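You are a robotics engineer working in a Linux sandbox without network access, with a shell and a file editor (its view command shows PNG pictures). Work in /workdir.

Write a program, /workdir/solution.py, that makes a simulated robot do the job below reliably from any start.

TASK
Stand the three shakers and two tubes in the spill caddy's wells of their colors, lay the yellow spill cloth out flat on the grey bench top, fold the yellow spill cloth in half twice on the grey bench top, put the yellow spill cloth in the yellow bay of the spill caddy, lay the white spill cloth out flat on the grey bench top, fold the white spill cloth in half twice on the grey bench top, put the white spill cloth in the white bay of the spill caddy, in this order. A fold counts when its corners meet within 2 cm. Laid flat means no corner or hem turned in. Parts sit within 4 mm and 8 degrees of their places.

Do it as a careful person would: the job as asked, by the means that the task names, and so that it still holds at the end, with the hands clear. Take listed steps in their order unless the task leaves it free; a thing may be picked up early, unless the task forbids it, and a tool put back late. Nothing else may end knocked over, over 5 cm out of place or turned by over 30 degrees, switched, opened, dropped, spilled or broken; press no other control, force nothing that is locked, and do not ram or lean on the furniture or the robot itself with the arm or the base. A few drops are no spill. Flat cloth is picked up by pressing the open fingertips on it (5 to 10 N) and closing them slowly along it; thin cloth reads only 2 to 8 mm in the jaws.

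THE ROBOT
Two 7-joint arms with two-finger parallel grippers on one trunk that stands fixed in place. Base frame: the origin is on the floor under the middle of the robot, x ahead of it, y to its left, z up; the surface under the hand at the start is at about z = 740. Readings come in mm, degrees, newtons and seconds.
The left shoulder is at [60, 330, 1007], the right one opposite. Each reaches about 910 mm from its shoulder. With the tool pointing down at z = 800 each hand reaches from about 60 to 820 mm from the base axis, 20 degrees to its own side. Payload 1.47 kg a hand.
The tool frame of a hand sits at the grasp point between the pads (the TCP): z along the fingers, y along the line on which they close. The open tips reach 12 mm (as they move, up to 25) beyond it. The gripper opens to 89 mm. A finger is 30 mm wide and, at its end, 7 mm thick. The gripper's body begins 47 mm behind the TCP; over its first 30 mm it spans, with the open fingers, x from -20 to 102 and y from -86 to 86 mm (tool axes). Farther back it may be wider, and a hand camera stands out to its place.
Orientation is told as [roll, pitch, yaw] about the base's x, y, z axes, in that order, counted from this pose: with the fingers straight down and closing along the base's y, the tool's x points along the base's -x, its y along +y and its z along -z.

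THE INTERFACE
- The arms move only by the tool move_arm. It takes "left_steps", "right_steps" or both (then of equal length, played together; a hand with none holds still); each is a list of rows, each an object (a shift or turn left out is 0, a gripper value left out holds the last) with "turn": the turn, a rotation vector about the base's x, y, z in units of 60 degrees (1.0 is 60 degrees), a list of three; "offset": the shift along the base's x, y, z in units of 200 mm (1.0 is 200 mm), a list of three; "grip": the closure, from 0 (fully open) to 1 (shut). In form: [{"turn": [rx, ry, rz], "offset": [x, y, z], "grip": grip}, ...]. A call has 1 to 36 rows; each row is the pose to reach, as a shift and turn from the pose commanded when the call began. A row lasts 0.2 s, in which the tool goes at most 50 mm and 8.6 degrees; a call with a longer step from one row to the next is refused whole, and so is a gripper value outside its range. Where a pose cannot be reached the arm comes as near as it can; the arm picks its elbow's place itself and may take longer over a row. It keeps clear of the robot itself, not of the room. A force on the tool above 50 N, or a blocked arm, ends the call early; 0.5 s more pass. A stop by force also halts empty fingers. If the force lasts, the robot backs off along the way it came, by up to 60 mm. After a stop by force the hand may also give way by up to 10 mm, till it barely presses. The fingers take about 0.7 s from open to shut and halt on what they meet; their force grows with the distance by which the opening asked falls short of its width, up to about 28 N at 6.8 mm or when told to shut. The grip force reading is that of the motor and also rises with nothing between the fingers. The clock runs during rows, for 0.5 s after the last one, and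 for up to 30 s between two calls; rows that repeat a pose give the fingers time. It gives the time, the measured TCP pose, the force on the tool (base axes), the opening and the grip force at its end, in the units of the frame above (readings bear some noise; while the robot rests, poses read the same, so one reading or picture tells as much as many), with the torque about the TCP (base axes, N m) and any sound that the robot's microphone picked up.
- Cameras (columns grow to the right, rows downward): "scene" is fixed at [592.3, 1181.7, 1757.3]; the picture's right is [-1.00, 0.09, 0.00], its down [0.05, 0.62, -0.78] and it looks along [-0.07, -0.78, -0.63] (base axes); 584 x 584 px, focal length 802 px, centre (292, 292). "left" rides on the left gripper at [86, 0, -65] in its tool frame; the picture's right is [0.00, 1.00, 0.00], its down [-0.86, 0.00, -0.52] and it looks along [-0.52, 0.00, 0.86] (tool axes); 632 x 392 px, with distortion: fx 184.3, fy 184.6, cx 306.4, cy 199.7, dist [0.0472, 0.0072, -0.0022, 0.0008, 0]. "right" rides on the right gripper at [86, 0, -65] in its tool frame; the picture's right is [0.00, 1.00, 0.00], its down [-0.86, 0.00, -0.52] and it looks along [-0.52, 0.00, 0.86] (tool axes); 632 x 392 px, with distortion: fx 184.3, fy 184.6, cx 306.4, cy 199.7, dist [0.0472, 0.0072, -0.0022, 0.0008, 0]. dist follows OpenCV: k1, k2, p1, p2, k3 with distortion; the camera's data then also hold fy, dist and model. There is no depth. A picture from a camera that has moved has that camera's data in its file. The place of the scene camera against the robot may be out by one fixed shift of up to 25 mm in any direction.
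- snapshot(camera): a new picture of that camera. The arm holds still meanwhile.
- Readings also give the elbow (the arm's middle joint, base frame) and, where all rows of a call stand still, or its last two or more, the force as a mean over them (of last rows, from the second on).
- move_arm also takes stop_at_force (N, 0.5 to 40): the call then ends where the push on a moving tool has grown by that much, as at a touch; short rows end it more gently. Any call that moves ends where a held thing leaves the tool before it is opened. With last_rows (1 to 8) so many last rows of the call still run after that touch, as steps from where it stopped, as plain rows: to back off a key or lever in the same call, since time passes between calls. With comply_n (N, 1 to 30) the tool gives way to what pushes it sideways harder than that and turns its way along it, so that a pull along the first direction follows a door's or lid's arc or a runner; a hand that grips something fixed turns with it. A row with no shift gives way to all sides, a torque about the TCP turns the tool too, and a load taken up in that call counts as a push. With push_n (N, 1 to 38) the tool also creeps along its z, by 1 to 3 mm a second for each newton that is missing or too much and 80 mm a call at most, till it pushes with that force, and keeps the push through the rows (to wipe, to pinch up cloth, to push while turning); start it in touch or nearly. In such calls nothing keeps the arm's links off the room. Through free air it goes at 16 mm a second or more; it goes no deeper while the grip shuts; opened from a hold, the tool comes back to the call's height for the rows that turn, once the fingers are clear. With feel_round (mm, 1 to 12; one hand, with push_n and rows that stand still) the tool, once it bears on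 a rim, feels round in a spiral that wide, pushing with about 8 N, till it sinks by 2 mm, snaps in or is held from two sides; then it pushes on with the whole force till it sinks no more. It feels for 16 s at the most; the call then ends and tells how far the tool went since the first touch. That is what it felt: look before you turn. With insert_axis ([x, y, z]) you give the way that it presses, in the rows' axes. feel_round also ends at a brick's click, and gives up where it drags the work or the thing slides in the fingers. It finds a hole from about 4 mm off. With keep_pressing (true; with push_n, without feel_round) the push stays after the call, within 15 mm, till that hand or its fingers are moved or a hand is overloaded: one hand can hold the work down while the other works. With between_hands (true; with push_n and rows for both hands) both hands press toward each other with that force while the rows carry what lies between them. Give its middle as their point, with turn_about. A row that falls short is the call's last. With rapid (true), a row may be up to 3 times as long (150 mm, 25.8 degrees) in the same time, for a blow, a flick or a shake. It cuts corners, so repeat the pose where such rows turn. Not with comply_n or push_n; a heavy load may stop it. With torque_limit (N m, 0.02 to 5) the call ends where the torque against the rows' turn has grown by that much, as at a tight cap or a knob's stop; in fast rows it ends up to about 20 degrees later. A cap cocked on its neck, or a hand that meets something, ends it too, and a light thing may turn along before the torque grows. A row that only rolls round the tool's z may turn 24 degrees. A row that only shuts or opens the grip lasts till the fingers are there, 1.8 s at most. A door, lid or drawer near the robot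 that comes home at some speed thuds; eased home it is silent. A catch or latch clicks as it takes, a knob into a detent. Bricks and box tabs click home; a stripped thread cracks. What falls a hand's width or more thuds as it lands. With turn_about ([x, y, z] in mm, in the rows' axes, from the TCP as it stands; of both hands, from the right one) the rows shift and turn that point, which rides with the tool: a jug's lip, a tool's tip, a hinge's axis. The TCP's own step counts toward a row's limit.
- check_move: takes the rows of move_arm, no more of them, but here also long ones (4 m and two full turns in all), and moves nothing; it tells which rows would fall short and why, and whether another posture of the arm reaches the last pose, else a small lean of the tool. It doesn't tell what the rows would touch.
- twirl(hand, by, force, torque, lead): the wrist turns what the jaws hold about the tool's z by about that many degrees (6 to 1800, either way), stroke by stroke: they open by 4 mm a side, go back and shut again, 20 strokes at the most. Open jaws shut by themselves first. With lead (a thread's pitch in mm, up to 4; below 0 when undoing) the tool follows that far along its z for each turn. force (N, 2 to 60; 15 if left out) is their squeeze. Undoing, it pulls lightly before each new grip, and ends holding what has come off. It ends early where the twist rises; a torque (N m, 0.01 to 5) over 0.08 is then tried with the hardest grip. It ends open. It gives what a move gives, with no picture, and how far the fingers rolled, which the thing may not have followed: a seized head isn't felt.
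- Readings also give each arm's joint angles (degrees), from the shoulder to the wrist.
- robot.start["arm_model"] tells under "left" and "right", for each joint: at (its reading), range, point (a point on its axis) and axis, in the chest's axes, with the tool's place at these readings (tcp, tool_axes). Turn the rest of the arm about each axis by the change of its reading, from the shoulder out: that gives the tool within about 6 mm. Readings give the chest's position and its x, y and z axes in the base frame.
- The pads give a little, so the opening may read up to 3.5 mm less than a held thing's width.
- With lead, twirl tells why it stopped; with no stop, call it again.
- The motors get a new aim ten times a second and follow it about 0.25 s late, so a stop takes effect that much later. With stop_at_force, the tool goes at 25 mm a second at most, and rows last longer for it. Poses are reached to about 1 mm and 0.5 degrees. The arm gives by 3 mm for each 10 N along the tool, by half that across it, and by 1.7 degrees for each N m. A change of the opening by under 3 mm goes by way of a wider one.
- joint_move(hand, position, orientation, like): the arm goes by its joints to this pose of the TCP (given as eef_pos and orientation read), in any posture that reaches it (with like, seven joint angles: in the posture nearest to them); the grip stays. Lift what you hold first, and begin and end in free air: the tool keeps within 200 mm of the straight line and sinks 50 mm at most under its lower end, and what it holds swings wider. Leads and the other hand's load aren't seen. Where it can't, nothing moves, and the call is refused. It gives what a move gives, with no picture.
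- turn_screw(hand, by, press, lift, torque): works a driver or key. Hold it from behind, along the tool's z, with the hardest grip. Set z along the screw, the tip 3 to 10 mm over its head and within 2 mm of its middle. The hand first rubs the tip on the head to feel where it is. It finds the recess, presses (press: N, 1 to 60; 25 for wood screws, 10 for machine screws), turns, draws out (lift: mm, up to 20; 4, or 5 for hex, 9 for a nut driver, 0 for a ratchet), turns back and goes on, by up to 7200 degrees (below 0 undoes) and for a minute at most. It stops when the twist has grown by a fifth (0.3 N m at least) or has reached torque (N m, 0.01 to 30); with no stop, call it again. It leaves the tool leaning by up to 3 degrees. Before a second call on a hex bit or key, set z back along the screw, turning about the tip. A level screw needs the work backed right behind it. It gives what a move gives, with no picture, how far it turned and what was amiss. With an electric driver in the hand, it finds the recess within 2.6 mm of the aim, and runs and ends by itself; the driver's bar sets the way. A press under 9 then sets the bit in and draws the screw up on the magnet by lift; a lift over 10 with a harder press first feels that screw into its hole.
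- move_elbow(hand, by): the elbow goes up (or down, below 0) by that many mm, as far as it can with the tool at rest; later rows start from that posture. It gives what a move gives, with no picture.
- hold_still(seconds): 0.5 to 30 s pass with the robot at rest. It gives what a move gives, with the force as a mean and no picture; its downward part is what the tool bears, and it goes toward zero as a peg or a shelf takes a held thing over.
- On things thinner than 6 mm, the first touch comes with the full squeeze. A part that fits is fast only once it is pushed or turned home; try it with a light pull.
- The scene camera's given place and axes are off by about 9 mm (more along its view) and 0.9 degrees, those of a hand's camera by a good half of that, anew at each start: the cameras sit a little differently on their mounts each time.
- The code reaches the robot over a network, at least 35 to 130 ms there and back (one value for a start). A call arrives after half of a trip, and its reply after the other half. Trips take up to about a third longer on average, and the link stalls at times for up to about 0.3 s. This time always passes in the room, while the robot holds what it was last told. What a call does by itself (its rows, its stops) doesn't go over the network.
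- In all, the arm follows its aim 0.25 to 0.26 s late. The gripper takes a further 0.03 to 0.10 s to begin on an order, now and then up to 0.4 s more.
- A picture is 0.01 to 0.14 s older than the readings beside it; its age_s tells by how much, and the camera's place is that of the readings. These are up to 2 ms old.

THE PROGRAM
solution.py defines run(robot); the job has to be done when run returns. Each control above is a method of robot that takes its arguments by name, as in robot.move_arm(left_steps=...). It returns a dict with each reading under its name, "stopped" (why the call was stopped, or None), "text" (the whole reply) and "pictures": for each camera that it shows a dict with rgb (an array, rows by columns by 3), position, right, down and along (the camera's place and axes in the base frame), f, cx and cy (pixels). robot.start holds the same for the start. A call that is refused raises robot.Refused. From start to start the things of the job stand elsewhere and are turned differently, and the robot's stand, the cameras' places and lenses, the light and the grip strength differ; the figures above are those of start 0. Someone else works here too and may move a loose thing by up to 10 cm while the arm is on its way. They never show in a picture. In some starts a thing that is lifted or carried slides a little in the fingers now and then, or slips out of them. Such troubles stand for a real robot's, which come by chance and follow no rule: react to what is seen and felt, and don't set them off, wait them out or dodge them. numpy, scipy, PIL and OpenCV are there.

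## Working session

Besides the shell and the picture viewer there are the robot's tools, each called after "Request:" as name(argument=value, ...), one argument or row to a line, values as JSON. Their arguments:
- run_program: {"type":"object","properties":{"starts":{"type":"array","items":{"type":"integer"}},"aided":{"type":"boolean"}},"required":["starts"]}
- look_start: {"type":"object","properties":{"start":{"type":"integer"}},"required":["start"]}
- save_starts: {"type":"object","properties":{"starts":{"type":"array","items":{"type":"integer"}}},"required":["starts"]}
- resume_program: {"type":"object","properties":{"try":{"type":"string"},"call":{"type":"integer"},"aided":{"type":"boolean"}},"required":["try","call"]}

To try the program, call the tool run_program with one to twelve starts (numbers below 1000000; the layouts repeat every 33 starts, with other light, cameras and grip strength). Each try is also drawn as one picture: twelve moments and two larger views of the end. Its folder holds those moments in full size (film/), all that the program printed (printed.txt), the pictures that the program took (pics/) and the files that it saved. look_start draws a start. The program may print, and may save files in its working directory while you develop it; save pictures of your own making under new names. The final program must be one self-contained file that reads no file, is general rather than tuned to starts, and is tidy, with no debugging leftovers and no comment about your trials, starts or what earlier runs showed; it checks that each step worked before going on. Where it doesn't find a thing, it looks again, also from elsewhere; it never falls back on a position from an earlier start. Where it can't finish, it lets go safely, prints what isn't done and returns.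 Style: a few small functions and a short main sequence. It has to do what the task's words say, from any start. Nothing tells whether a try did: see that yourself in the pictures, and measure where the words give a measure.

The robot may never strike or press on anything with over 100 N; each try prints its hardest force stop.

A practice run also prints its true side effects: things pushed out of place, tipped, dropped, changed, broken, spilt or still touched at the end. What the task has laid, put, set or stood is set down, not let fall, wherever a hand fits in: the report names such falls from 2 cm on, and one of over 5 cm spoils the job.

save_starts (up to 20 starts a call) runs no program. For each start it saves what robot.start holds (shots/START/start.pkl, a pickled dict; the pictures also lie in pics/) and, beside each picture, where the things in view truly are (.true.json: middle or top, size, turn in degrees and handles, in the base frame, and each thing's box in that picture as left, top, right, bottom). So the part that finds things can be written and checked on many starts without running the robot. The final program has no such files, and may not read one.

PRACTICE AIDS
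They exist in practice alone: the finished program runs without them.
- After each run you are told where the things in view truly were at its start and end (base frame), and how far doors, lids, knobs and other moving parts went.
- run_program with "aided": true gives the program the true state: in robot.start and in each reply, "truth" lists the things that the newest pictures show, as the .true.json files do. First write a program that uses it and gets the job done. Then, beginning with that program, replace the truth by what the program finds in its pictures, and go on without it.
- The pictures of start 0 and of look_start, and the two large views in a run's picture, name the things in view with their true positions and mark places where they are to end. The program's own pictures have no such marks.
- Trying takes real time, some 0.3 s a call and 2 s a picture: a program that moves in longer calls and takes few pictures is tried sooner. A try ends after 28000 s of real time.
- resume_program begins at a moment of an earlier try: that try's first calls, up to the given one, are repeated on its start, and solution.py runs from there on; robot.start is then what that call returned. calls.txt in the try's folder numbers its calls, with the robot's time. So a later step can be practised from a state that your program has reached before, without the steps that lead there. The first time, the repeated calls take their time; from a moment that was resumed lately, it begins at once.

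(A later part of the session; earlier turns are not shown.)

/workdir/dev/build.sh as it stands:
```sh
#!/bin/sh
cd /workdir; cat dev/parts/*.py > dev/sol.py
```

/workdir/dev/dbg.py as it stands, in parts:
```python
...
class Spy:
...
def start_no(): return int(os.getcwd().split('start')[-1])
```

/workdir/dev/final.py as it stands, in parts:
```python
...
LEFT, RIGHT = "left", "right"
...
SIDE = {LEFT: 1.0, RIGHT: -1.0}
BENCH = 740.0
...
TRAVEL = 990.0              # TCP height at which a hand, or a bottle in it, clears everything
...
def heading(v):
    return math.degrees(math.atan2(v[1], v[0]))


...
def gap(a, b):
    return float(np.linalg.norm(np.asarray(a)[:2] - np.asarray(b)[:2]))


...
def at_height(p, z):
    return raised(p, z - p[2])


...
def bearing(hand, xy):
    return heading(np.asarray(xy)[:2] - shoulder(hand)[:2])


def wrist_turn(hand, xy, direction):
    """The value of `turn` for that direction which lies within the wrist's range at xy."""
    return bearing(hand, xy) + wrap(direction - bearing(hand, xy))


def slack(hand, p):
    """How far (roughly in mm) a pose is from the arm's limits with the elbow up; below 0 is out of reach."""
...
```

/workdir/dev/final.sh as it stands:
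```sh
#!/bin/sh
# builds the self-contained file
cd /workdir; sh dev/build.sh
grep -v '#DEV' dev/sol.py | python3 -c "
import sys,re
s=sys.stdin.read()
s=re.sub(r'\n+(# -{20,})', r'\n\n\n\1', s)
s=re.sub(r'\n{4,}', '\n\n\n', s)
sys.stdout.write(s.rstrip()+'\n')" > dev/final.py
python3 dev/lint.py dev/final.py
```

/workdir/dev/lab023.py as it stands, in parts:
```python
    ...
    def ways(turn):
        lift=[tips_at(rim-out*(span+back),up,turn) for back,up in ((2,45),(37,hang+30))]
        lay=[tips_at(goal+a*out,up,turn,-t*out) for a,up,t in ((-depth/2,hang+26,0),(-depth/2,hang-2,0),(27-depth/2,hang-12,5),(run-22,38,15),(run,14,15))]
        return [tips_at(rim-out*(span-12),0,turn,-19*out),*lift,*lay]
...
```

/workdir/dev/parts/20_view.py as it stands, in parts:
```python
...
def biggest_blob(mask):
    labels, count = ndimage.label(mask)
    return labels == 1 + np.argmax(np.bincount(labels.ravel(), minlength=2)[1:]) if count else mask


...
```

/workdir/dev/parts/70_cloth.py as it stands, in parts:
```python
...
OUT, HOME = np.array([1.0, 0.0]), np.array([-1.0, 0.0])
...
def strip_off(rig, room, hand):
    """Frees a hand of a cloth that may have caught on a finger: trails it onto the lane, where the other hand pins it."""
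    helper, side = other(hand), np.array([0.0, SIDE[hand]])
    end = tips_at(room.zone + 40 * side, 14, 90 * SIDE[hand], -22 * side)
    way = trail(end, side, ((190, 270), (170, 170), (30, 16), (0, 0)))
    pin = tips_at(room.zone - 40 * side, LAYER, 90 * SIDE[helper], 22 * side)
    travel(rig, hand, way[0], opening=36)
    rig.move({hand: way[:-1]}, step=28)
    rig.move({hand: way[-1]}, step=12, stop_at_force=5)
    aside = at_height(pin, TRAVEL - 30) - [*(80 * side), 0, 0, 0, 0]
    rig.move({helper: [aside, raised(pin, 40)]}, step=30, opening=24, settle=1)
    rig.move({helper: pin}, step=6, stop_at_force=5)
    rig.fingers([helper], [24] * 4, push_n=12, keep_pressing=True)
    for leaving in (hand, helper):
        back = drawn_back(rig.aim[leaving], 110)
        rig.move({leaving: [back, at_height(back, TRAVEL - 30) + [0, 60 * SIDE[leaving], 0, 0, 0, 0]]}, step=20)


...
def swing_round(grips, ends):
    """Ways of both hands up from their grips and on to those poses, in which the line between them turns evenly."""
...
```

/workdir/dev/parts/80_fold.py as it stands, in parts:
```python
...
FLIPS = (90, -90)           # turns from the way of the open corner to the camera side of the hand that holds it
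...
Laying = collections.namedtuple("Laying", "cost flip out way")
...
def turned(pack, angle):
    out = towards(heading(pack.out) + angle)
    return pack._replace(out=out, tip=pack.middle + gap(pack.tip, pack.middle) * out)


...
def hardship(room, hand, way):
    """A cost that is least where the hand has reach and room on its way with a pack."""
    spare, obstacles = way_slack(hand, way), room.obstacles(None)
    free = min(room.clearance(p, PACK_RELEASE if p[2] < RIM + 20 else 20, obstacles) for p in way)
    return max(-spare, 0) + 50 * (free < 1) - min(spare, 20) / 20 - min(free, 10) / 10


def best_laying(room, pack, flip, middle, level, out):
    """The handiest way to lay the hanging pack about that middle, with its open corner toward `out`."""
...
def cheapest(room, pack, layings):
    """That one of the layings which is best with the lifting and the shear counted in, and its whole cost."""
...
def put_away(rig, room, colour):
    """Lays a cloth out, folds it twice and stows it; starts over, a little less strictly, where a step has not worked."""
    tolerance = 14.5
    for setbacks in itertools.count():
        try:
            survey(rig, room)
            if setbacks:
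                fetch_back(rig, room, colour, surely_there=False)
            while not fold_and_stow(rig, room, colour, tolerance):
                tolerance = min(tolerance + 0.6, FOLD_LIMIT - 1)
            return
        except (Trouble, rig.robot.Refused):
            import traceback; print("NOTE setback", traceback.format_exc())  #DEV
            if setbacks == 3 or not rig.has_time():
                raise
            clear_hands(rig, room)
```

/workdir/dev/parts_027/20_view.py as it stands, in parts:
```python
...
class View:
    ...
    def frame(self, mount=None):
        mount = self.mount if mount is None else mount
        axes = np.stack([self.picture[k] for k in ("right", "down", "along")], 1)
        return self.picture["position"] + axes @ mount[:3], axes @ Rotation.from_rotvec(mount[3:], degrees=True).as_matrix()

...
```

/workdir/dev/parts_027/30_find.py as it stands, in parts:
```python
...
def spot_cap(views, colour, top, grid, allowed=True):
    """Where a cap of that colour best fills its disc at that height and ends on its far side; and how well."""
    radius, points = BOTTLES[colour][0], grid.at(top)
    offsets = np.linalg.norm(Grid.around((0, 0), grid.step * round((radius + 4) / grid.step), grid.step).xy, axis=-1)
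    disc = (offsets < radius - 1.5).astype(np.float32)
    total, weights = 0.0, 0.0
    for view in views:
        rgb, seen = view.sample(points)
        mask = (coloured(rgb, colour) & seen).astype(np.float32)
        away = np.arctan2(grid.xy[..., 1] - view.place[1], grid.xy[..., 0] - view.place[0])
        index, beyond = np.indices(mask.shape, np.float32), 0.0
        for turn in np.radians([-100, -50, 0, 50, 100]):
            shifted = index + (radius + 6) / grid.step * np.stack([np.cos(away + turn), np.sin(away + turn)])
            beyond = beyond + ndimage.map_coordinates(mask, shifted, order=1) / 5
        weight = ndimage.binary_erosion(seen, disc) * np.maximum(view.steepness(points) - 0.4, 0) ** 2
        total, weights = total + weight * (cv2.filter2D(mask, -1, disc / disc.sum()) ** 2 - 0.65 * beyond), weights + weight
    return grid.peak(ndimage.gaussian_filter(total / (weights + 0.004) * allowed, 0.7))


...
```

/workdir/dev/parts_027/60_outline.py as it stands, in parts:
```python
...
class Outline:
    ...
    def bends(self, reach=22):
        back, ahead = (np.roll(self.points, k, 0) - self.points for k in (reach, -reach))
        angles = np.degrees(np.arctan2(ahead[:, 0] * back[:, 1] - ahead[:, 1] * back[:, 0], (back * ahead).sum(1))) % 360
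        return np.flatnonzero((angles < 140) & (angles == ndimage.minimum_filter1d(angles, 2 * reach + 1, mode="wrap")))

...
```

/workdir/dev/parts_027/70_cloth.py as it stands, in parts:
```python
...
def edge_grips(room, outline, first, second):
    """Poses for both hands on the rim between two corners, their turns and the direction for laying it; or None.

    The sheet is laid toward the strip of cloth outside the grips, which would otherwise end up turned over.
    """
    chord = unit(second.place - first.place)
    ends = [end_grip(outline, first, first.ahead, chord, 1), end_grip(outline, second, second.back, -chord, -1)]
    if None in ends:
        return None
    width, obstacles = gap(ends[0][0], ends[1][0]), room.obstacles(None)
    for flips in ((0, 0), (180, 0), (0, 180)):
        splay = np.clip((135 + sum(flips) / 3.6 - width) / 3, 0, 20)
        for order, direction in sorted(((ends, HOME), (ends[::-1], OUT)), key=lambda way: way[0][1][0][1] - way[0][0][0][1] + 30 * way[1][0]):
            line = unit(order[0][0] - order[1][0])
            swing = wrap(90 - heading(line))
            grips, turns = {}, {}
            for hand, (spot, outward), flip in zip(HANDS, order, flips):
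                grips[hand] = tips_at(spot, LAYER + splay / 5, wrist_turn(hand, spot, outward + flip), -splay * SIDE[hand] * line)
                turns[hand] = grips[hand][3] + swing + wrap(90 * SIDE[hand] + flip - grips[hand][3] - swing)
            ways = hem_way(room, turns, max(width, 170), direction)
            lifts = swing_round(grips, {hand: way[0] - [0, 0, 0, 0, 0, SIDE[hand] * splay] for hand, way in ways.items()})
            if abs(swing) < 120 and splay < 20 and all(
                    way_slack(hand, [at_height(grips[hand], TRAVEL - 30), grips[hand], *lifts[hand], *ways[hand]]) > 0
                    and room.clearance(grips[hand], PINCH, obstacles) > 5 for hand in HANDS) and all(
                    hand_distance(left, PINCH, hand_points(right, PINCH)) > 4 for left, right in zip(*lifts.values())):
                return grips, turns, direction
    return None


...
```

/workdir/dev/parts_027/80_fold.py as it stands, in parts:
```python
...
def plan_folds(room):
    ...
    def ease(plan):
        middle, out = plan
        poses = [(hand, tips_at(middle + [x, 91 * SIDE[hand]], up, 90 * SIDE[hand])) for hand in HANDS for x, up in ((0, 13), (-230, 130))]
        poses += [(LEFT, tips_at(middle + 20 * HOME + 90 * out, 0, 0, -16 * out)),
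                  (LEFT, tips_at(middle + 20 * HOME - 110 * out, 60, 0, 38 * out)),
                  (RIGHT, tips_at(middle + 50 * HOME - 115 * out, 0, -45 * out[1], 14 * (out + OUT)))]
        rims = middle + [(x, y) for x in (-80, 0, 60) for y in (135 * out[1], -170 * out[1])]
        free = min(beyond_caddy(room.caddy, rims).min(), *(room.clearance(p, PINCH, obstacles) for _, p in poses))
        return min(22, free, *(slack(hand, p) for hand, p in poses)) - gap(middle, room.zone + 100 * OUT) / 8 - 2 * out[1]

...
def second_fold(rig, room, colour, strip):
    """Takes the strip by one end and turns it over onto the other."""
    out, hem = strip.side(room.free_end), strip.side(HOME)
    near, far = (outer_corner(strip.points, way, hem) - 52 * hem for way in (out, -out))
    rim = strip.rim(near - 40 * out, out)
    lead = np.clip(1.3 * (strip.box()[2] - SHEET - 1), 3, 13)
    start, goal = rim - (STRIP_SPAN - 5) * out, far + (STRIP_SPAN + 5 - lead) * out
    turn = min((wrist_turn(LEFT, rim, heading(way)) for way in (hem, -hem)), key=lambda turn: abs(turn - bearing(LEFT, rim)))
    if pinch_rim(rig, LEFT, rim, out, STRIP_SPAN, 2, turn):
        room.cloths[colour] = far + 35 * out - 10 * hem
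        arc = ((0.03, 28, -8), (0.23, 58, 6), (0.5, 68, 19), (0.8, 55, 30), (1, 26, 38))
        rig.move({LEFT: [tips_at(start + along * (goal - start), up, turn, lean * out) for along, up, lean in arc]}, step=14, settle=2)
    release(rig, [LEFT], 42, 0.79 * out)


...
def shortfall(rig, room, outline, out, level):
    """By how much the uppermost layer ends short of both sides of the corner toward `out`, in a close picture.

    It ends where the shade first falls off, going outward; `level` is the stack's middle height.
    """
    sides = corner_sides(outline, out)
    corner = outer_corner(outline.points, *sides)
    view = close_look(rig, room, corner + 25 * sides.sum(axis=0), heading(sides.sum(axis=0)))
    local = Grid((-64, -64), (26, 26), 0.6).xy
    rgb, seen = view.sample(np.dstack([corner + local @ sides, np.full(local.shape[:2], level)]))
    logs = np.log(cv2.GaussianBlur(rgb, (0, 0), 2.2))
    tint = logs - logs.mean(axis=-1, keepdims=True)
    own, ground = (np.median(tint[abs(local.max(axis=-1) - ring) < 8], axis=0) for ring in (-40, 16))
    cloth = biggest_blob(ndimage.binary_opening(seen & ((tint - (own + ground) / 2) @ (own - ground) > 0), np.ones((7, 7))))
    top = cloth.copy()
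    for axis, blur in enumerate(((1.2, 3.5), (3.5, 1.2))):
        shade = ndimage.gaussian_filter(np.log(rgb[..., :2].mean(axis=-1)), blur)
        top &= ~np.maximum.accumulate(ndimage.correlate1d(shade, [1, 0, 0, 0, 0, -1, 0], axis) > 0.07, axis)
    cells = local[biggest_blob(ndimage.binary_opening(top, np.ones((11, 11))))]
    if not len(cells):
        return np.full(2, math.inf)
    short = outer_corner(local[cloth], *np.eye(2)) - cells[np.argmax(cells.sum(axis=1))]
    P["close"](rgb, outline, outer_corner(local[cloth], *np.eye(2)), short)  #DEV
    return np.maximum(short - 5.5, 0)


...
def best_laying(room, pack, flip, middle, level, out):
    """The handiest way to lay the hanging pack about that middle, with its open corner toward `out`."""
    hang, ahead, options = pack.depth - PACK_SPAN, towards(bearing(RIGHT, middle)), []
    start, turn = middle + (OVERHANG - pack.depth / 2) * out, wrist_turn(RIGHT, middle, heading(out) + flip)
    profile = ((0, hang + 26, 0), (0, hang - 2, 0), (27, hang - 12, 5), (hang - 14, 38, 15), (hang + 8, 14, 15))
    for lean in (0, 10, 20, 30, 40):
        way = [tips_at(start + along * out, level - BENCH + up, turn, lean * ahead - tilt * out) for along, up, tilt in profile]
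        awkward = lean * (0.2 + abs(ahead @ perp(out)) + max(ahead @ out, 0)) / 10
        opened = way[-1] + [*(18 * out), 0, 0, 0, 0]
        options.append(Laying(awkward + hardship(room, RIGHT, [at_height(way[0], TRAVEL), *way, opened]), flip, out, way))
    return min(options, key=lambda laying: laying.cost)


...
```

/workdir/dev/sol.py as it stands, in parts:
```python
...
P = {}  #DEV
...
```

```bash
cd /workdir && cat > /tmp/ed2.py <<'E'
import re
def rep(f,a,b):
    p='dev/parts/'+f; s=open(p).read()
    pat=r'\s+'.join(map(re.escape,a.split())); m=re.findall(pat,s); assert len(m)==1,(f,a,len(m))
    open(p,'w').write(re.sub(pat,lambda _:b,s))
rep('20_view.py','return self.picture["position"] + axes @ mount[:3], axes @ Rotation.from_rotvec(mount[3:], degrees=True).as_matrix()',
 'turn = Rotation.from_rotvec(mount[3:], degrees=True).as_matrix()\n        return self.picture["position"] + axes @ mount[:3], axes @ turn')
rep('30_find.py','total, weights = total + weight * (cv2.filter2D(mask, -1, disc / disc.sum()) ** 2 - 0.65 * beyond), weights + weight',
 'filled = cv2.filter2D(mask, -1, disc / disc.sum())\n        total, weights = total + weight * (filled ** 2 - 0.65 * beyond), weights + weight')
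rep('60_outline.py','angles = np.degrees(np.arctan2(ahead[:, 0] * back[:, 1] - ahead[:, 1] * back[:, 0], (back * ahead).sum(1))) % 360',
 'cross = ahead[:, 0] * back[:, 1] - ahead[:, 1] * back[:, 0]\n        angles = np.degrees(np.arctan2(cross, (back * ahead).sum(1))) % 360')
rep('70_cloth.py','"""Frees a hand of a cloth that may have caught on a finger: trails it onto the lane, where the other hand pins it."""',
 '"""Frees a hand of a cloth that may hang on a finger: trails it onto the lane, where the other hand pins it."""')
rep('70_cloth.py','lifts = swing_round(grips, {hand: way[0] - [0, 0, 0, 0, 0, SIDE[hand] * splay] for hand, way in ways.items()})',
 'tops = {hand: way[0] - [0, 0, 0, 0, 0, SIDE[hand] * splay] for hand, way in ways.items()}\n            lifts = swing_round(grips, tops)')
rep('80_fold.py','return min(22, free, *(slack(hand, p) for hand, p in poses)) - gap(middle, room.zone + 100 * OUT) / 8 - 2 * out[1]',
 'spare = min(22, free, *(slack(hand, p) for hand, p in poses))\n        return spare - gap(middle, room.zone + 100 * OUT) / 8 - 2 * out[1]')
rep('80_fold.py','turn = min((wrist_turn(LEFT, rim, heading(way)) for way in (hem, -hem)), key=lambda turn: abs(turn - bearing(LEFT, rim)))',
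 'turns = [wrist_turn(LEFT, rim, heading(way)) for way in (hem, -hem)]\n    turn = min(turns, key=lambda turn: abs(turn - bearing(LEFT, rim)))')
rep('80_fold.py','cloth = biggest_blob(ndimage.binary_opening(seen & ((tint - (own + ground) / 2) @ (own - ground) > 0), np.ones((7, 7))))',
 'like_cloth = (tint - (own + ground) / 2) @ (own - ground) > 0\n    cloth = biggest_blob(ndimage.binary_opening(seen & like_cloth, np.ones((7, 7))))')
rep('80_fold.py','options.append(Laying(awkward + hardship(room, RIGHT, [at_height(way[0], TRAVEL), *way, opened]), flip, out, way))',
 'cost = awkward + hardship(room, RIGHT, [at_height(way[0], TRAVEL), *way, opened])\n        options.append(Laying(cost, flip, out, way))')
rep('80_fold.py','laying = cheapest(room, pack, [best_laying(room, pack, flip, pack.middle - 5 * pack.out, BENCH, turned(pack, angle).out) for flip in FLIPS for angle in (0, -50, 50, -100, 100)])',
 'middle = pack.middle - 5 * pack.out\n    laying = cheapest(room, pack, [best_laying(room, pack, flip, middle, BENCH, turned(pack, angle).out)\n                                   for flip in FLIPS for angle in (0, -50, 50, -100, 100)])')
rep('80_fold.py','"""Lays a cloth out, folds it twice and stows it; starts over, a little less strictly, where a step has not worked."""',
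 '"""Lays a cloth out, folds it twice and stows it; starts over, a little less strictly, where a step fails."""')
E
python3 /tmp/ed2.py && sh dev/final.sh && tail -62 dev/final.py && cd dev && (timeout 300 python3 t23.py 0 7 19 2>&1 | tail -8)
```

```text
unused globals []
lines 1890 longest 120
                fetch_back(rig, room, colour, surely_there=False)
            while not fold_and_stow(rig, room, colour, tolerance):
                tolerance = min(tolerance + 0.6, FOLD_LIMIT - 1)
            return
        except (Trouble, rig.robot.Refused):
            if setbacks == 3 or not rig.has_time():
                raise
            clear_hands(rig, room)


# ---------------------------------------------------------------- the job

def check_bottles(rig, room):
    """Looks at all wells once more, and stocks again any that has lost its bottle."""
    for colour in BOTTLES:
        if not is_seated(room, look_at(rig, RIGHT, room.well(colour), 1030), colour):
            room.seated.discard(colour)
            room.bottles[colour] = None
    stock_bottles(rig, room)


def check_cloths(rig, room):
    """Looks into both bays once more; from the first disturbed cloth on, the cloths are put away anew."""
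    def in_order(colour):
        return lies_in_bay(rig, room, colour, room.stowed[colour], FOLD_LIMIT + 1)

    for colour in list(itertools.dropwhile(in_order, BAYS)):
        fetch_back(rig, room, colour, surely_there=True)
        put_away(rig, room, colour)


def clear_hands(rig, room):
    """Sets down whatever a hand still holds, and takes both hands away."""
    for hand in HANDS:
        if 1.2 < rig.opening(hand) < 45 and rig.reply[hand + "_grip_force"] > 3:
            if room.caddy is not None and beyond_caddy(room.caddy, rig.aim[hand][:2]) < 80:
                choose_zone(room, "white")
                up = at_height(rig.aim[hand], CARRY)
                travel(rig, hand, [up, pose(room.zone, CARRY, up[3], up[4:])])
            rig.move({hand: at_height(rig.aim[hand], BENCH + 30)}, step=12, stop_at_force=4)
            let_go(rig, hand, FULL_OPEN)
    rise(rig)
    rig.move(PARKED, opening=FULL_OPEN)


def run(robot):
    rig, room = Rig(robot), Room()
    to_do = ["the shakers and tubes", *(f"the {colour} cloth" for colour in BAYS)]
    try:
        first_survey(rig, room)
        stock_bottles(rig, room)
        to_do.pop(0)
        for colour in BAYS:
            put_away(rig, room, colour)
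            to_do.pop(0)
        to_do.append("the last check of the caddy")
        check_bottles(rig, room)
        check_cloths(rig, room)
    except Exception as trouble:
        print(f"Stopped, because {trouble}. Not done: {', '.join(to_do)}.")
    with contextlib.suppress(robot.Refused):
        clear_hands(rig, room)
0 y 92 ['SPIN 60 right -2.0', 'bay 90 cost 0.3 quarter 135 swing 45 [ 570. '] 0 []
0 w 92 ['SPIN 60 right -2.0', 'bay 90 cost 0.4 quarter 135 swing 45 [ 398. '] 0 []
7 y 92 ['EVEN swing 100', 'bay 90 cost 0.6 quarter 135 swing -11 [ 652.'] 0 []
7 w 92 ['EVEN swing 100', 'bay 90 cost 0.6 quarter -135 swing 79 [ 354.'] 0 []
19 y 91 ['EVEN swing 100', 'bay 90 cost 1.3 quarter 135 swing 58 [ 615. '] 0 []
19 w 99 ['EVEN swing 100', 'SPIN 80 right -2.0', 'bay 90 cost 1.1 quarter -135 swing 68 [ 512.'] 0 []
```

```bash
cd /workdir && cat > dev/wrapper.py <<'E'
import sys; sys.path.insert(0,'/workdir/dev')
import sol, devx2
from dbg import *
END=0
def run(robot):
    np.set_printoptions(precision=1,suppress=True,linewidth=250)
    s=Spy(robot); s.stop=END; n=start_no()
    sol.P['spoil']={396:'yellow',403:'yellow',405:'white'}.get(n)
    try: sol.run(s)
    except Exception: print(traceback.format_exc()[-100:])
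E
cp -r dev/parts dev/parts_028; cp dev/wrapper.py solution.py; sed -i "s/^END=.*/END=$(( $(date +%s) + 4500 ))/" solution.py
```

```text
(no output)
```

Request:
run_program(
  starts=[396,403,405,415,418,420,421,423,425,426,427,428],
)

```text
start 396: the program ran to its end; ended at 3162 s after 1395 calls; force stops 0; side effects: none; picture: runs/028_start396/film.png
truly, at the start (base frame, mm): spill caddy middle [436.0, -390.0, 756.0], turned 107.0 degrees; orange acid neutralizer shaker middle [503.0, -135.0, 787.0], turned -74.0 degrees; blue base neutralizer shaker middle [532.0, -62.0, 787.0], turned 178.0 degrees; purple absorbent shaker middle [808.0, 47.0, 787.0], turned 160.0 degrees; black waste bag tube middle [732.0, 16.0, 780.0], turned -96.0 degrees; green test strip tube middle [744.0, 136.0, 780.0], turned 138.0 degrees; yellow spill cloth middle [726.0, 347.0, 759.0]; grey bench top top [599.0, -98.0, 740.0], turned -90.0 degrees; yellow bay of the spill caddy top [531.0, -392.0, 744.0], turned 107.0 degrees; white spill cloth middle [512.0, 419.0, 760.0]; white bay of the spill caddy top [358.0, -444.0, 744.0], turned 107.0 degrees
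truly, at the end (base frame, mm): spill caddy middle [432.0, -388.0, 756.0], turned 106.0 degrees; orange acid neutralizer shaker middle [545.0, -259.0, 791.0], turned -105.0 degrees; blue base neutralizer shaker middle [469.0, -281.0, 791.0], turned 154.0 degrees; purple absorbent shaker middle [394.0, -303.0, 791.0], turned 163.0 degrees; black waste bag tube middle [327.0, -323.0, 784.0], turned -33.0 degrees; green test strip tube middle [266.0, -341.0, 784.0], turned -156.0 degrees; yellow spill cloth middle [536.0, -394.0, 757.0]; grey bench top top [599.0, -98.0, 740.0], turned -90.0 degrees; yellow bay of the spill caddy top [527.0, -391.0, 744.0], turned 106.0 degrees; white spill cloth middle [347.0, -450.0, 756.0]; white bay of the spill caddy top [354.0, -442.0, 744.0], turned 106.0 degrees; folded teal scrub top middle [429.0, 688.0, 769.0], turned -89.0 degrees; folded teal scrub top middle [436.0, 691.0, 749.0], turned -91.0 degrees

start 403: the program ran to its end; ended at 2651 s after 1143 calls; force stops 0; side effects: none; picture: runs/028_start403/film.png
truly, at the start (base frame, mm): spill caddy middle [504.0, -447.0, 756.0], turned 91.0 degrees; orange acid neutralizer shaker middle [457.0, -47.0, 787.0], turned 28.0 degrees; blue base neutralizer shaker middle [611.0, -55.0, 787.0], turned 123.0 degrees; purple absorbent shaker middle [712.0, -29.0, 787.0], turned 88.0 degrees; black waste bag tube middle [628.0, -262.0, 780.0], turned -69.0 degrees; green test strip tube middle [623.0, -181.0, 780.0], turned 87.0 degrees; yellow spill cloth middle [775.0, 297.0, 759.0]; grey bench top top [649.0, -148.0, 740.0], turned -90.0 degrees; yellow bay of the spill caddy top [594.0, -476.0, 744.0], turned 91.0 degrees; white spill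 cloth middle [572.0, 371.0, 759.0]; white bay of the spill caddy top [414.0, -478.0, 744.0], turned 91.0 degrees
truly, at the end (base frame, mm): spill caddy middle [504.0, -447.0, 756.0], turned 91.0 degrees; orange acid neutralizer shaker middle [646.0, -353.0, 791.0], turned -40.0 degrees; blue base neutralizer shaker middle [568.0, -354.0, 791.0], turned 94.0 degrees; purple absorbent shaker middle [490.0, -355.0, 791.0], turned 60.0 degrees; black waste bag tube middle [421.0, -356.0, 784.0], turned -141.0 degrees; green test strip tube middle [356.0, -357.0, 784.0], turned 67.0 degrees; yellow spill cloth middle [588.0, -486.0, 757.0]; grey bench top top [649.0, -148.0, 740.0], turned -90.0 degrees; yellow bay of the spill caddy top [594.0, -476.0, 744.0], turned 91.0 degrees; white spill cloth middle [407.0, -483.0, 756.0]; white bay of the spill caddy top [414.0, -478.0, 744.0], turned 91.0 degrees; folded teal scrub top middle [478.0, 638.0, 769.0], turned -89.0 degrees; folded teal scrub top middle [485.0, 641.0, 749.0], turned -91.0 degrees

start 405: the program ran to its end; ended at 3121 s after 1302 calls; force stops 0; side effects: none; picture: runs/028_start405/film.png
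truly, at the start (base frame, mm): spill caddy middle [444.0, -239.0, 756.0], turned -20.0 degrees; orange acid neutralizer shaker middle [726.0, -111.0, 787.0], turned -172.0 degrees; blue base neutralizer shaker middle [814.0, -157.0, 787.0], turned 173.0 degrees; purple absorbent shaker middle [701.0, 121.0, 787.0], turned -4.0 degrees; black waste bag tube middle [581.0, 146.0, 780.0], turned -168.0 degrees; green test strip tube middle [670.0, 14.0, 780.0], turned 179.0 degrees; yellow spill cloth middle [726.0, 248.0, 759.0]; grey bench top top [599.0, -198.0, 740.0], turned -90.0 degrees; yellow bay of the spill caddy top [385.0, -312.0, 744.0], turned -20.0 degrees; white spill cloth middle [576.0, 338.0, 758.0]; white bay of the spill caddy top [448.0, -144.0, 744.0], turned -20.0 degrees
truly, at the end (base frame, mm): spill caddy middle [442.0, -238.0, 756.0], turned -21.0 degrees; orange acid neutralizer shaker middle [478.0, -405.0, 791.0], turned 160.0 degrees; blue base neutralizer shaker middle [504.0, -333.0, 791.0], turned -126.0 degrees; purple absorbent shaker middle [532.0, -260.0, 791.0], turned 14.0 degrees; black waste bag tube middle [557.0, -193.0, 784.0], turned 165.0 degrees; green test strip tube middle [580.0, -134.0, 784.0], turned 170.0 degrees; yellow spill cloth middle [383.0, -303.0, 757.0]; grey bench top top [599.0, -198.0, 740.0], turned -90.0 degrees; yellow bay of the spill caddy top [382.0, -311.0, 744.0], turned -21.0 degrees; white spill cloth middle [439.0, -150.0, 757.0]; white bay of the spill caddy top [446.0, -143.0, 744.0], turned -21.0 degrees; folded teal scrub top middle [428.0, 588.0, 769.0], turned -89.0 degrees; folded teal scrub top middle [435.0, 591.0, 749.0], turned -91.0 degrees

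start 415: the program ran to its end; ended at 1240 s after 615 calls; force stops 0; side effects: none; picture: runs/028_start415/film.png
truly, at the start (base frame, mm): spill caddy middle [591.0, -349.0, 756.0], turned 160.0 degrees; orange acid neutralizer shaker middle [628.0, 328.0, 787.0], turned 106.0 degrees; blue base neutralizer shaker middle [465.0, -33.0, 787.0], turned -139.0 degrees; purple absorbent shaker middle [809.0, 6.0, 787.0], turned 94.0 degrees; black waste bag tube middle [708.0, -66.0, 780.0], turned 49.0 degrees; green test strip tube middle [621.0, 179.0, 780.0], turned 78.0 degrees; yellow spill cloth middle [776.0, 397.0, 759.0]; grey bench top top [649.0, -48.0, 740.0], turned -90.0 degrees; yellow bay of the spill caddy top [650.0, -275.0, 744.0], turned 160.0 degrees; white spill cloth middle [576.0, 477.0, 758.0]; white bay of the spill caddy top [588.0, -444.0, 744.0], turned 160.0 degrees
truly, at the end (base frame, mm): spill caddy middle [590.0, -349.0, 756.0], turned 160.0 degrees; orange acid neutralizer shaker middle [553.0, -182.0, 791.0], turned -121.0 degrees; blue base neutralizer shaker middle [527.0, -257.0, 791.0], turned -166.0 degrees; purple absorbent shaker middle [499.0, -330.0, 791.0], turned 56.0 degrees; black waste bag tube middle [476.0, -395.0, 784.0], turned 18.0 degrees; green test strip tube middle [454.0, -456.0, 784.0], turned 63.0 degrees; yellow spill cloth middle [647.0, -270.0, 756.0]; grey bench top top [649.0, -48.0, 740.0], turned -90.0 degrees; yellow bay of the spill caddy top [649.0, -275.0, 744.0], turned 160.0 degrees; white spill cloth middle [579.0, -453.0, 756.0]; white bay of the spill caddy top [587.0, -444.0, 744.0], turned 160.0 degrees; folded teal scrub top middle [479.0, 738.0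, 769.0], turned -89.0 degrees; folded teal scrub top middle [486.0, 741.0, 749.0], turned -91.0 degrees

start 418: the program ran to its end; ended at 1763 s after 970 calls; force stops 0; side effects: pressed on wallx- with the arm or base; picture: runs/028_start418/film.png
truly, at the start (base frame, mm): spill caddy middle [471.0, -297.0, 756.0], turned 115.0 degrees; orange acid neutralizer shaker middle [764.0, 166.0, 787.0], turned -16.0 degrees; blue base neutralizer shaker middle [534.0, -33.0, 787.0], turned 85.0 degrees; purple absorbent shaker middle [599.0, 54.0, 787.0], turned 46.0 degrees; black waste bag tube middle [512.0, 88.0, 780.0], turned 124.0 degrees; green test strip tube middle [527.0, 187.0, 780.0], turned 151.0 degrees; yellow spill cloth middle [725.0, 447.0, 759.0]; grey bench top top [599.0, 2.0, 740.0], turned -90.0 degrees; yellow bay of the spill caddy top [565.0, -286.0, 744.0], turned 115.0 degrees; white spill cloth middle [576.0, 538.0, 758.0]; white bay of the spill caddy top [402.0, -363.0, 744.0], turned 115.0 degrees
truly, at the end (base frame, mm): spill caddy middle [470.0, -297.0, 756.0], turned 115.0 degrees; orange acid neutralizer shaker middle [560.0, -152.0, 791.0], turned -62.0 degrees; blue base neutralizer shaker middle [490.0, -185.0, 791.0], turned 71.0 degrees; purple absorbent shaker middle [419.0, -219.0, 791.0], turned 27.0 degrees; black waste bag tube middle [356.0, -250.0, 784.0], turned 22.0 degrees; green test strip tube middle [300.0, -276.0, 784.0], turned -20.0 degrees; yellow spill cloth middle [570.0, -295.0, 757.0]; grey bench top top [599.0, 2.0, 740.0], turned -90.0 degrees; yellow bay of the spill caddy top [564.0, -286.0, 744.0], turned 115.0 degrees; white spill cloth middle [409.0,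 -373.0, 756.0]; white bay of the spill caddy top [402.0, -363.0, 744.0], turned 115.0 degrees; folded teal scrub top middle [428.0, 788.0, 769.0], turned -89.0 degrees; folded teal scrub top middle [435.0, 791.0, 749.0], turned -91.0 degrees

start 420: the program ran to its end; ended at 1121 s after 509 calls; force stops 0; side effects: none; picture: runs/028_start420/film.png
truly, at the start (base frame, mm): spill caddy middle [458.0, -340.0, 756.0], turned 144.0 degrees; orange acid neutralizer shaker middle [727.0, 54.0, 787.0], turned -84.0 degrees; blue base neutralizer shaker middle [569.0, 50.0, 787.0], turned 62.0 degrees; purple absorbent shaker middle [445.0, 6.0, 787.0], turned -19.0 degrees; black waste bag tube middle [578.0, 199.0, 780.0], turned -171.0 degrees; green test strip tube middle [599.0, -45.0, 780.0], turned 86.0 degrees; yellow spill cloth middle [725.0, 247.0, 759.0]; grey bench top top [599.0, -198.0, 740.0], turned -90.0 degrees; yellow bay of the spill caddy top [535.0, -284.0, 744.0], turned 144.0 degrees; white spill cloth middle [576.0, 338.0, 758.0]; white bay of the spill caddy top [430.0, -431.0, 744.0], turned 144.0 degrees
truly, at the end (base frame, mm): spill caddy middle [456.0, -340.0, 756.0], turned 144.0 degrees; orange acid neutralizer shaker middle [465.0, -169.0, 791.0], turned 147.0 degrees; blue base neutralizer shaker middle [419.0, -233.0, 791.0], turned 56.0 degrees; purple absorbent shaker middle [375.0, -297.0, 791.0], turned -55.0 degrees; black waste bag tube middle [334.0, -352.0, 784.0], turned 49.0 degrees; green test strip tube middle [296.0, -405.0, 784.0], turned 100.0 degrees; yellow spill cloth middle [532.0, -275.0, 756.0]; grey bench top top [599.0, -198.0, 740.0], turned -90.0 degrees; yellow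 bay of the spill caddy top [533.0, -284.0, 744.0], turned 144.0 degrees; white spill cloth middle [420.0, -433.0, 757.0]; white bay of the spill caddy top [428.0, -431.0, 744.0], turned 144.0 degrees; folded teal scrub top middle [428.0, 588.0, 769.0], turned -89.0 degrees; folded teal scrub top middle [435.0, 591.0, 749.0], turned -91.0 degrees

start 421: the program ran to its end; ended at 762 s after 365 calls; force stops 0; side effects: none; picture: runs/028_start421/film.png
truly, at the start (base frame, mm): spill caddy middle [526.0, -443.0, 756.0], turned 126.0 degrees; orange acid neutralizer shaker middle [683.0, -18.0, 787.0], turned -92.0 degrees; blue base neutralizer shaker middle [617.0, -98.0, 787.0], turned 69.0 degrees; purple absorbent shaker middle [662.0, 114.0, 787.0], turned 52.0 degrees; black waste bag tube middle [501.0, -172.0, 780.0], turned 121.0 degrees; green test strip tube middle [638.0, 51.0, 780.0], turned -31.0 degrees; yellow spill cloth middle [775.0, 297.0, 759.0]; grey bench top top [649.0, -148.0, 740.0], turned -90.0 degrees; yellow bay of the spill caddy top [617.0, -415.0, 744.0], turned 126.0 degrees; white spill cloth middle [557.0, 368.0, 759.0]; white bay of the spill caddy top [471.0, -520.0, 744.0], turned 126.0 degrees; folded teal scrub top middle [478.0, 638.0, 769.0], turned -89.0 degrees
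truly, at the end (base frame, mm): spill caddy middle [526.0, -442.0, 756.0], turned 126.0 degrees; orange acid neutralizer shaker middle [588.0, -283.0, 791.0], turned -54.0 degrees; blue base neutralizer shaker middle [525.0, -329.0, 791.0], turned 46.0 degrees; purple absorbent shaker middle [462.0, -374.0, 791.0], turned 10.0 degrees; black waste bag tube middle [406.0, -415.0, 784.0], turned 147.0 degrees; green test strip tube middle [353.0, -453.0, 784.0], turned -43.0 degrees; yellow spill cloth middle [615.0, -422.0, 756.0]; grey bench top top [649.0, -148.0, 740.0], turned -90.0 degrees; yellow bay of the spill caddy top [617.0, -414.0, 744.0], turned 126.0 degrees; white spill cloth middle [477.0, -521.0, 757.0]; white bay of the spill caddy top [471.0, -520.0, 744.0], turned 126.0 degrees; folded teal scrub top middle [478.0, 638.0, 769.0], turned -89.0 degrees; folded teal scrub top middle [485.0, 641.0, 749.0], turned -91.0 degrees

start 423: the program ran to its end; ended at 1313 s after 597 calls; force stops 0; side effects: none; picture: runs/028_start423/film.png
truly, at the start (base frame, mm): spill caddy middle [587.0, -410.0, 756.0], turned 29.0 degrees; orange acid neutralizer shaker middle [446.0, -141.0, 787.0], turned 25.0 degrees; blue base neutralizer shaker middle [714.0, -81.0, 787.0], turned 47.0 degrees; purple absorbent shaker middle [679.0, 40.0, 787.0], turned -139.0 degrees; black waste bag tube middle [577.0, -118.0, 780.0], turned 58.0 degrees; green test strip tube middle [674.0, 185.0, 780.0], turned 174.0 degrees; yellow spill cloth middle [728.0, 248.0, 761.0]; grey bench top top [599.0, -198.0, 740.0], turned -90.0 degrees; yellow bay of the spill caddy top [604.0, -504.0, 744.0], turned 29.0 degrees; white spill cloth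 middle [576.0, 338.0, 758.0]; white bay of the spill caddy top [517.0, -346.0, 744.0], turned 29.0 degrees
truly, at the end (base frame, mm): spill caddy middle [585.0, -410.0, 756.0], turned 29.0 degrees; orange acid neutralizer shaker middle [735.0, -491.0, 791.0], turned -20.0 degrees; blue base neutralizer shaker middle [698.0, -423.0, 791.0], turned -12.0 degrees; purple absorbent shaker middle [660.0, -355.0, 791.0], turned 142.0 degrees; black waste bag tube middle [626.0, -294.0, 784.0], turned -21.0 degrees; green test strip tube middle [596.0, -237.0, 784.0], turned 98.0 degrees; yellow spill cloth middle [595.0, -499.0, 756.0]; grey bench top top [599.0, -198.0, 740.0], turned -90.0 degrees; yellow bay of the spill caddy top [602.0, -503.0, 744.0], turned 29.0 degrees; white spill cloth middle [509.0, -354.0, 756.0]; white bay of the spill caddy top [516.0, -345.0, 744.0], turned 29.0 degrees; folded teal scrub top middle [428.0, 588.0, 769.0], turned -89.0 degrees; folded teal scrub top middle [435.0, 591.0, 749.0], turned -91.0 degrees

start 425: the program ran to its end; ended at 3833 s after 1617 calls; force stops 0; side effects: none; picture: runs/028_start425/film.png
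truly, at the start (base frame, mm): spill caddy middle [405.0, -348.0, 756.0], turned 9.0 degrees; orange acid neutralizer shaker middle [628.0, 8.0, 787.0], turned -58.0 degrees; blue base neutralizer shaker middle [608.0, -88.0, 787.0], turned -43.0 degrees; purple absorbent shaker middle [749.0, -105.0, 787.0], turned 142.0 degrees; black waste bag tube middle [396.0, -66.0, 780.0], turned -146.0 degrees; green test strip tube middle [512.0, -64.0, 780.0], turned -110.0 degrees; yellow spill cloth middle [726.0, 347.0, 759.0]; grey bench top top [599.0, -98.0, 740.0], turned -90.0 degrees; yellow bay of the spill caddy top [389.0, -442.0, 744.0], turned 9.0 degrees; white spill cloth middle [576.0, 438.0, 758.0]; white bay of the spill caddy top [361.0, -264.0, 744.0], turned 9.0 degrees
truly, at the end (base frame, mm): spill caddy middle [404.0, -348.0, 756.0], turned 9.0 degrees; orange acid neutralizer shaker middle [518.0, -476.0, 791.0], turned -137.0 degrees; blue base neutralizer shaker middle [504.0, -399.0, 791.0], turned -90.0 degrees; purple absorbent shaker middle [493.0, -322.0, 791.0], turned 132.0 degrees; black waste bag tube middle [482.0, -254.0, 784.0], turned -176.0 degrees; green test strip tube middle [472.0, -190.0, 784.0], turned -168.0 degrees; yellow spill cloth middle [382.0, -450.0, 756.0]; grey bench top top [599.0, -98.0, 740.0], turned -90.0 degrees; yellow bay of the spill caddy top [389.0, -442.0, 744.0], turned 9.0 degrees; white spill cloth middle [350.0, -257.0, 756.0]; white bay of the spill caddy top [360.0, -264.0, 744.0], turned 9.0 degrees; folded teal scrub top middle [429.0, 688.0, 769.0], turned -89.0 degrees; folded teal scrub top middle [436.0, 691.0, 749.0], turned -91.0 degrees

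start 426: the program ran to its end; ended at 1243 s after 559 calls; force stops 0; side effects: none; picture: runs/028_start426/film.png
truly, at the start (base frame, mm): spill caddy middle [475.0, -381.0, 756.0], turned 96.0 degrees; orange acid neutralizer shaker middle [731.0, -53.0, 787.0], turned -179.0 degrees; blue base neutralizer shaker middle [577.0, -29.0, 787.0], turned 4.0 degrees; purple absorbent shaker middle [490.0, 31.0, 787.0], turned 4.0 degrees; black waste bag tube middle [573.0, -175.0, 780.0], turned 62.0 degrees; green test strip tube middle [517.0, -112.0, 780.0], turned -130.0 degrees; yellow spill cloth middle [725.0, 247.0, 759.0]; grey bench top top [599.0, -198.0, 740.0], turned -90.0 degrees; yellow bay of the spill caddy top [568.0, -401.0, 744.0], turned 96.0 degrees; white spill cloth middle [523.0, 331.0, 759.0]; white bay of the spill caddy top [389.0, -421.0, 744.0], turned 96.0 degrees
truly, at the end (base frame, mm): spill caddy middle [474.0, -381.0, 756.0], turned 96.0 degrees; orange acid neutralizer shaker middle [606.0, -275.0, 791.0], turned 165.0 degrees; blue base neutralizer shaker middle [528.0, -282.0, 791.0], turned -21.0 degrees; purple absorbent shaker middle [451.0, -291.0, 791.0], turned -1.0 degrees; black waste bag tube middle [382.0, -299.0, 784.0], turned 51.0 degrees; green test strip tube middle [319.0, -307.0, 784.0], turned -44.0 degrees; yellow spill cloth middle [560.0, -410.0, 756.0]; grey bench top top [599.0, -198.0, 740.0], turned -90.0 degrees; yellow bay of the spill caddy top [567.0, -401.0, 744.0], turned 96.0 degrees; white spill cloth middle [394.0, -429.0, 756.0]; white bay of the spill caddy top [388.0, -421.0, 744.0], turned 96.0 degrees; folded teal scrub top middle [428.0, 588.0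, 769.0], turned -89.0 degrees; folded teal scrub top middle [435.0, 591.0, 749.0], turned -91.0 degrees

start 427: the program ran to its end; ended at 1275 s after 578 calls; force stops 0; side effects: none; picture: runs/028_start427/film.png
truly, at the start (base frame, mm): spill caddy middle [475.0, -371.0, 756.0], turned 113.0 degrees; orange acid neutralizer shaker middle [499.0, 83.0, 787.0], turned 36.0 degrees; blue base neutralizer shaker middle [733.0, -83.0, 787.0], turned -102.0 degrees; purple absorbent shaker middle [607.0, 28.0, 787.0], turned 69.0 degrees; black waste bag tube middle [533.0, -27.0, 780.0], turned 26.0 degrees; green test strip tube middle [651.0, -84.0, 780.0], turned 156.0 degrees; yellow spill cloth middle [725.0, 247.0, 759.0]; grey bench top top [599.0, -198.0, 740.0], turned -90.0 degrees; yellow bay of the spill caddy top [570.0, -363.0, 744.0], turned 113.0 degrees; white spill cloth middle [576.0, 338.0, 758.0]; white bay of the spill caddy top [404.0, -434.0, 744.0], turned 113.0 degrees
truly, at the end (base frame, mm): spill caddy middle [475.0, -371.0, 756.0], turned 113.0 degrees; orange acid neutralizer shaker middle [570.0, -229.0, 791.0], turned 18.0 degrees; blue base neutralizer shaker middle [498.0, -260.0, 791.0], turned -113.0 degrees; purple absorbent shaker middle [427.0, -291.0, 791.0], turned 41.0 degrees; black waste bag tube middle [362.0, -319.0, 784.0], turned 131.0 degrees; green test strip tube middle [303.0, -344.0, 784.0], turned 130.0 degrees; yellow spill cloth middle [568.0, -374.0, 757.0]; grey bench top top [599.0, -198.0, 740.0], turned -90.0 degrees; yellow bay of the spill caddy top [569.0, -363.0, 744.0], turned 113.0 degrees; white spill cloth middle [400.0, -444.0, 756.0]; white bay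 of the spill caddy top [404.0, -434.0, 744.0], turned 113.0 degrees; folded teal scrub top middle [428.0, 588.0, 769.0], turned -89.0 degrees; folded teal scrub top middle [435.0, 591.0, 749.0], turned -91.0 degrees

start 428: the program ran to its end; ended at 1035 s after 484 calls; force stops 0; side effects: none; picture: runs/028_start428/film.png
truly, at the start (base frame, mm): spill caddy middle [448.0, -481.0, 756.0], turned -69.0 degrees; orange acid neutralizer shaker middle [422.0, -132.0, 787.0], turned -160.0 degrees; blue base neutralizer shaker middle [611.0, -149.0, 787.0], turned -161.0 degrees; purple absorbent shaker middle [744.0, -192.0, 787.0], turned -74.0 degrees; black waste bag tube middle [565.0, -226.0, 780.0], turned 159.0 degrees; green test strip tube middle [622.0, -61.0, 780.0], turned 66.0 degrees; yellow spill cloth middle [726.0, 197.0, 759.0]; grey bench top top [599.0, -248.0, 740.0], turned -90.0 degrees; yellow bay of the spill caddy top [353.0, -486.0, 744.0], turned -69.0 degrees; white spill cloth middle [576.0, 288.0, 758.0]; white bay of the spill caddy top [521.0, -421.0, 744.0], turned -69.0 degrees
truly, at the end (base frame, mm): spill caddy middle [448.0, -482.0, 756.0], turned -69.0 degrees; orange acid neutralizer shaker middle [346.0, -619.0, 791.0], turned 126.0 degrees; blue base neutralizer shaker middle [418.0, -591.0, 791.0], turned 160.0 degrees; purple absorbent shaker middle [492.0, -564.0, 791.0], turned -84.0 degrees; black waste bag tube middle [558.0, -537.0, 784.0], turned -130.0 degrees; green test strip tube middle [618.0, -514.0, 784.0], turned 22.0 degrees; yellow spill cloth middle [358.0, -477.0, 756.0]; grey bench top top [599.0, -248.0, 740.0], turned -90.0 degrees; yellow bay of the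 spill caddy top [353.0, -486.0, 744.0], turned -69.0 degrees; white spill cloth middle [534.0, -425.0, 756.0]; white bay of the spill caddy top [521.0, -421.0, 744.0], turned -69.0 degrees; folded teal scrub top middle [428.0, 538.0, 769.0], turned -89.0 degrees; folded teal scrub top middle [435.0, 541.0, 749.0], turned -91.0 degrees
```

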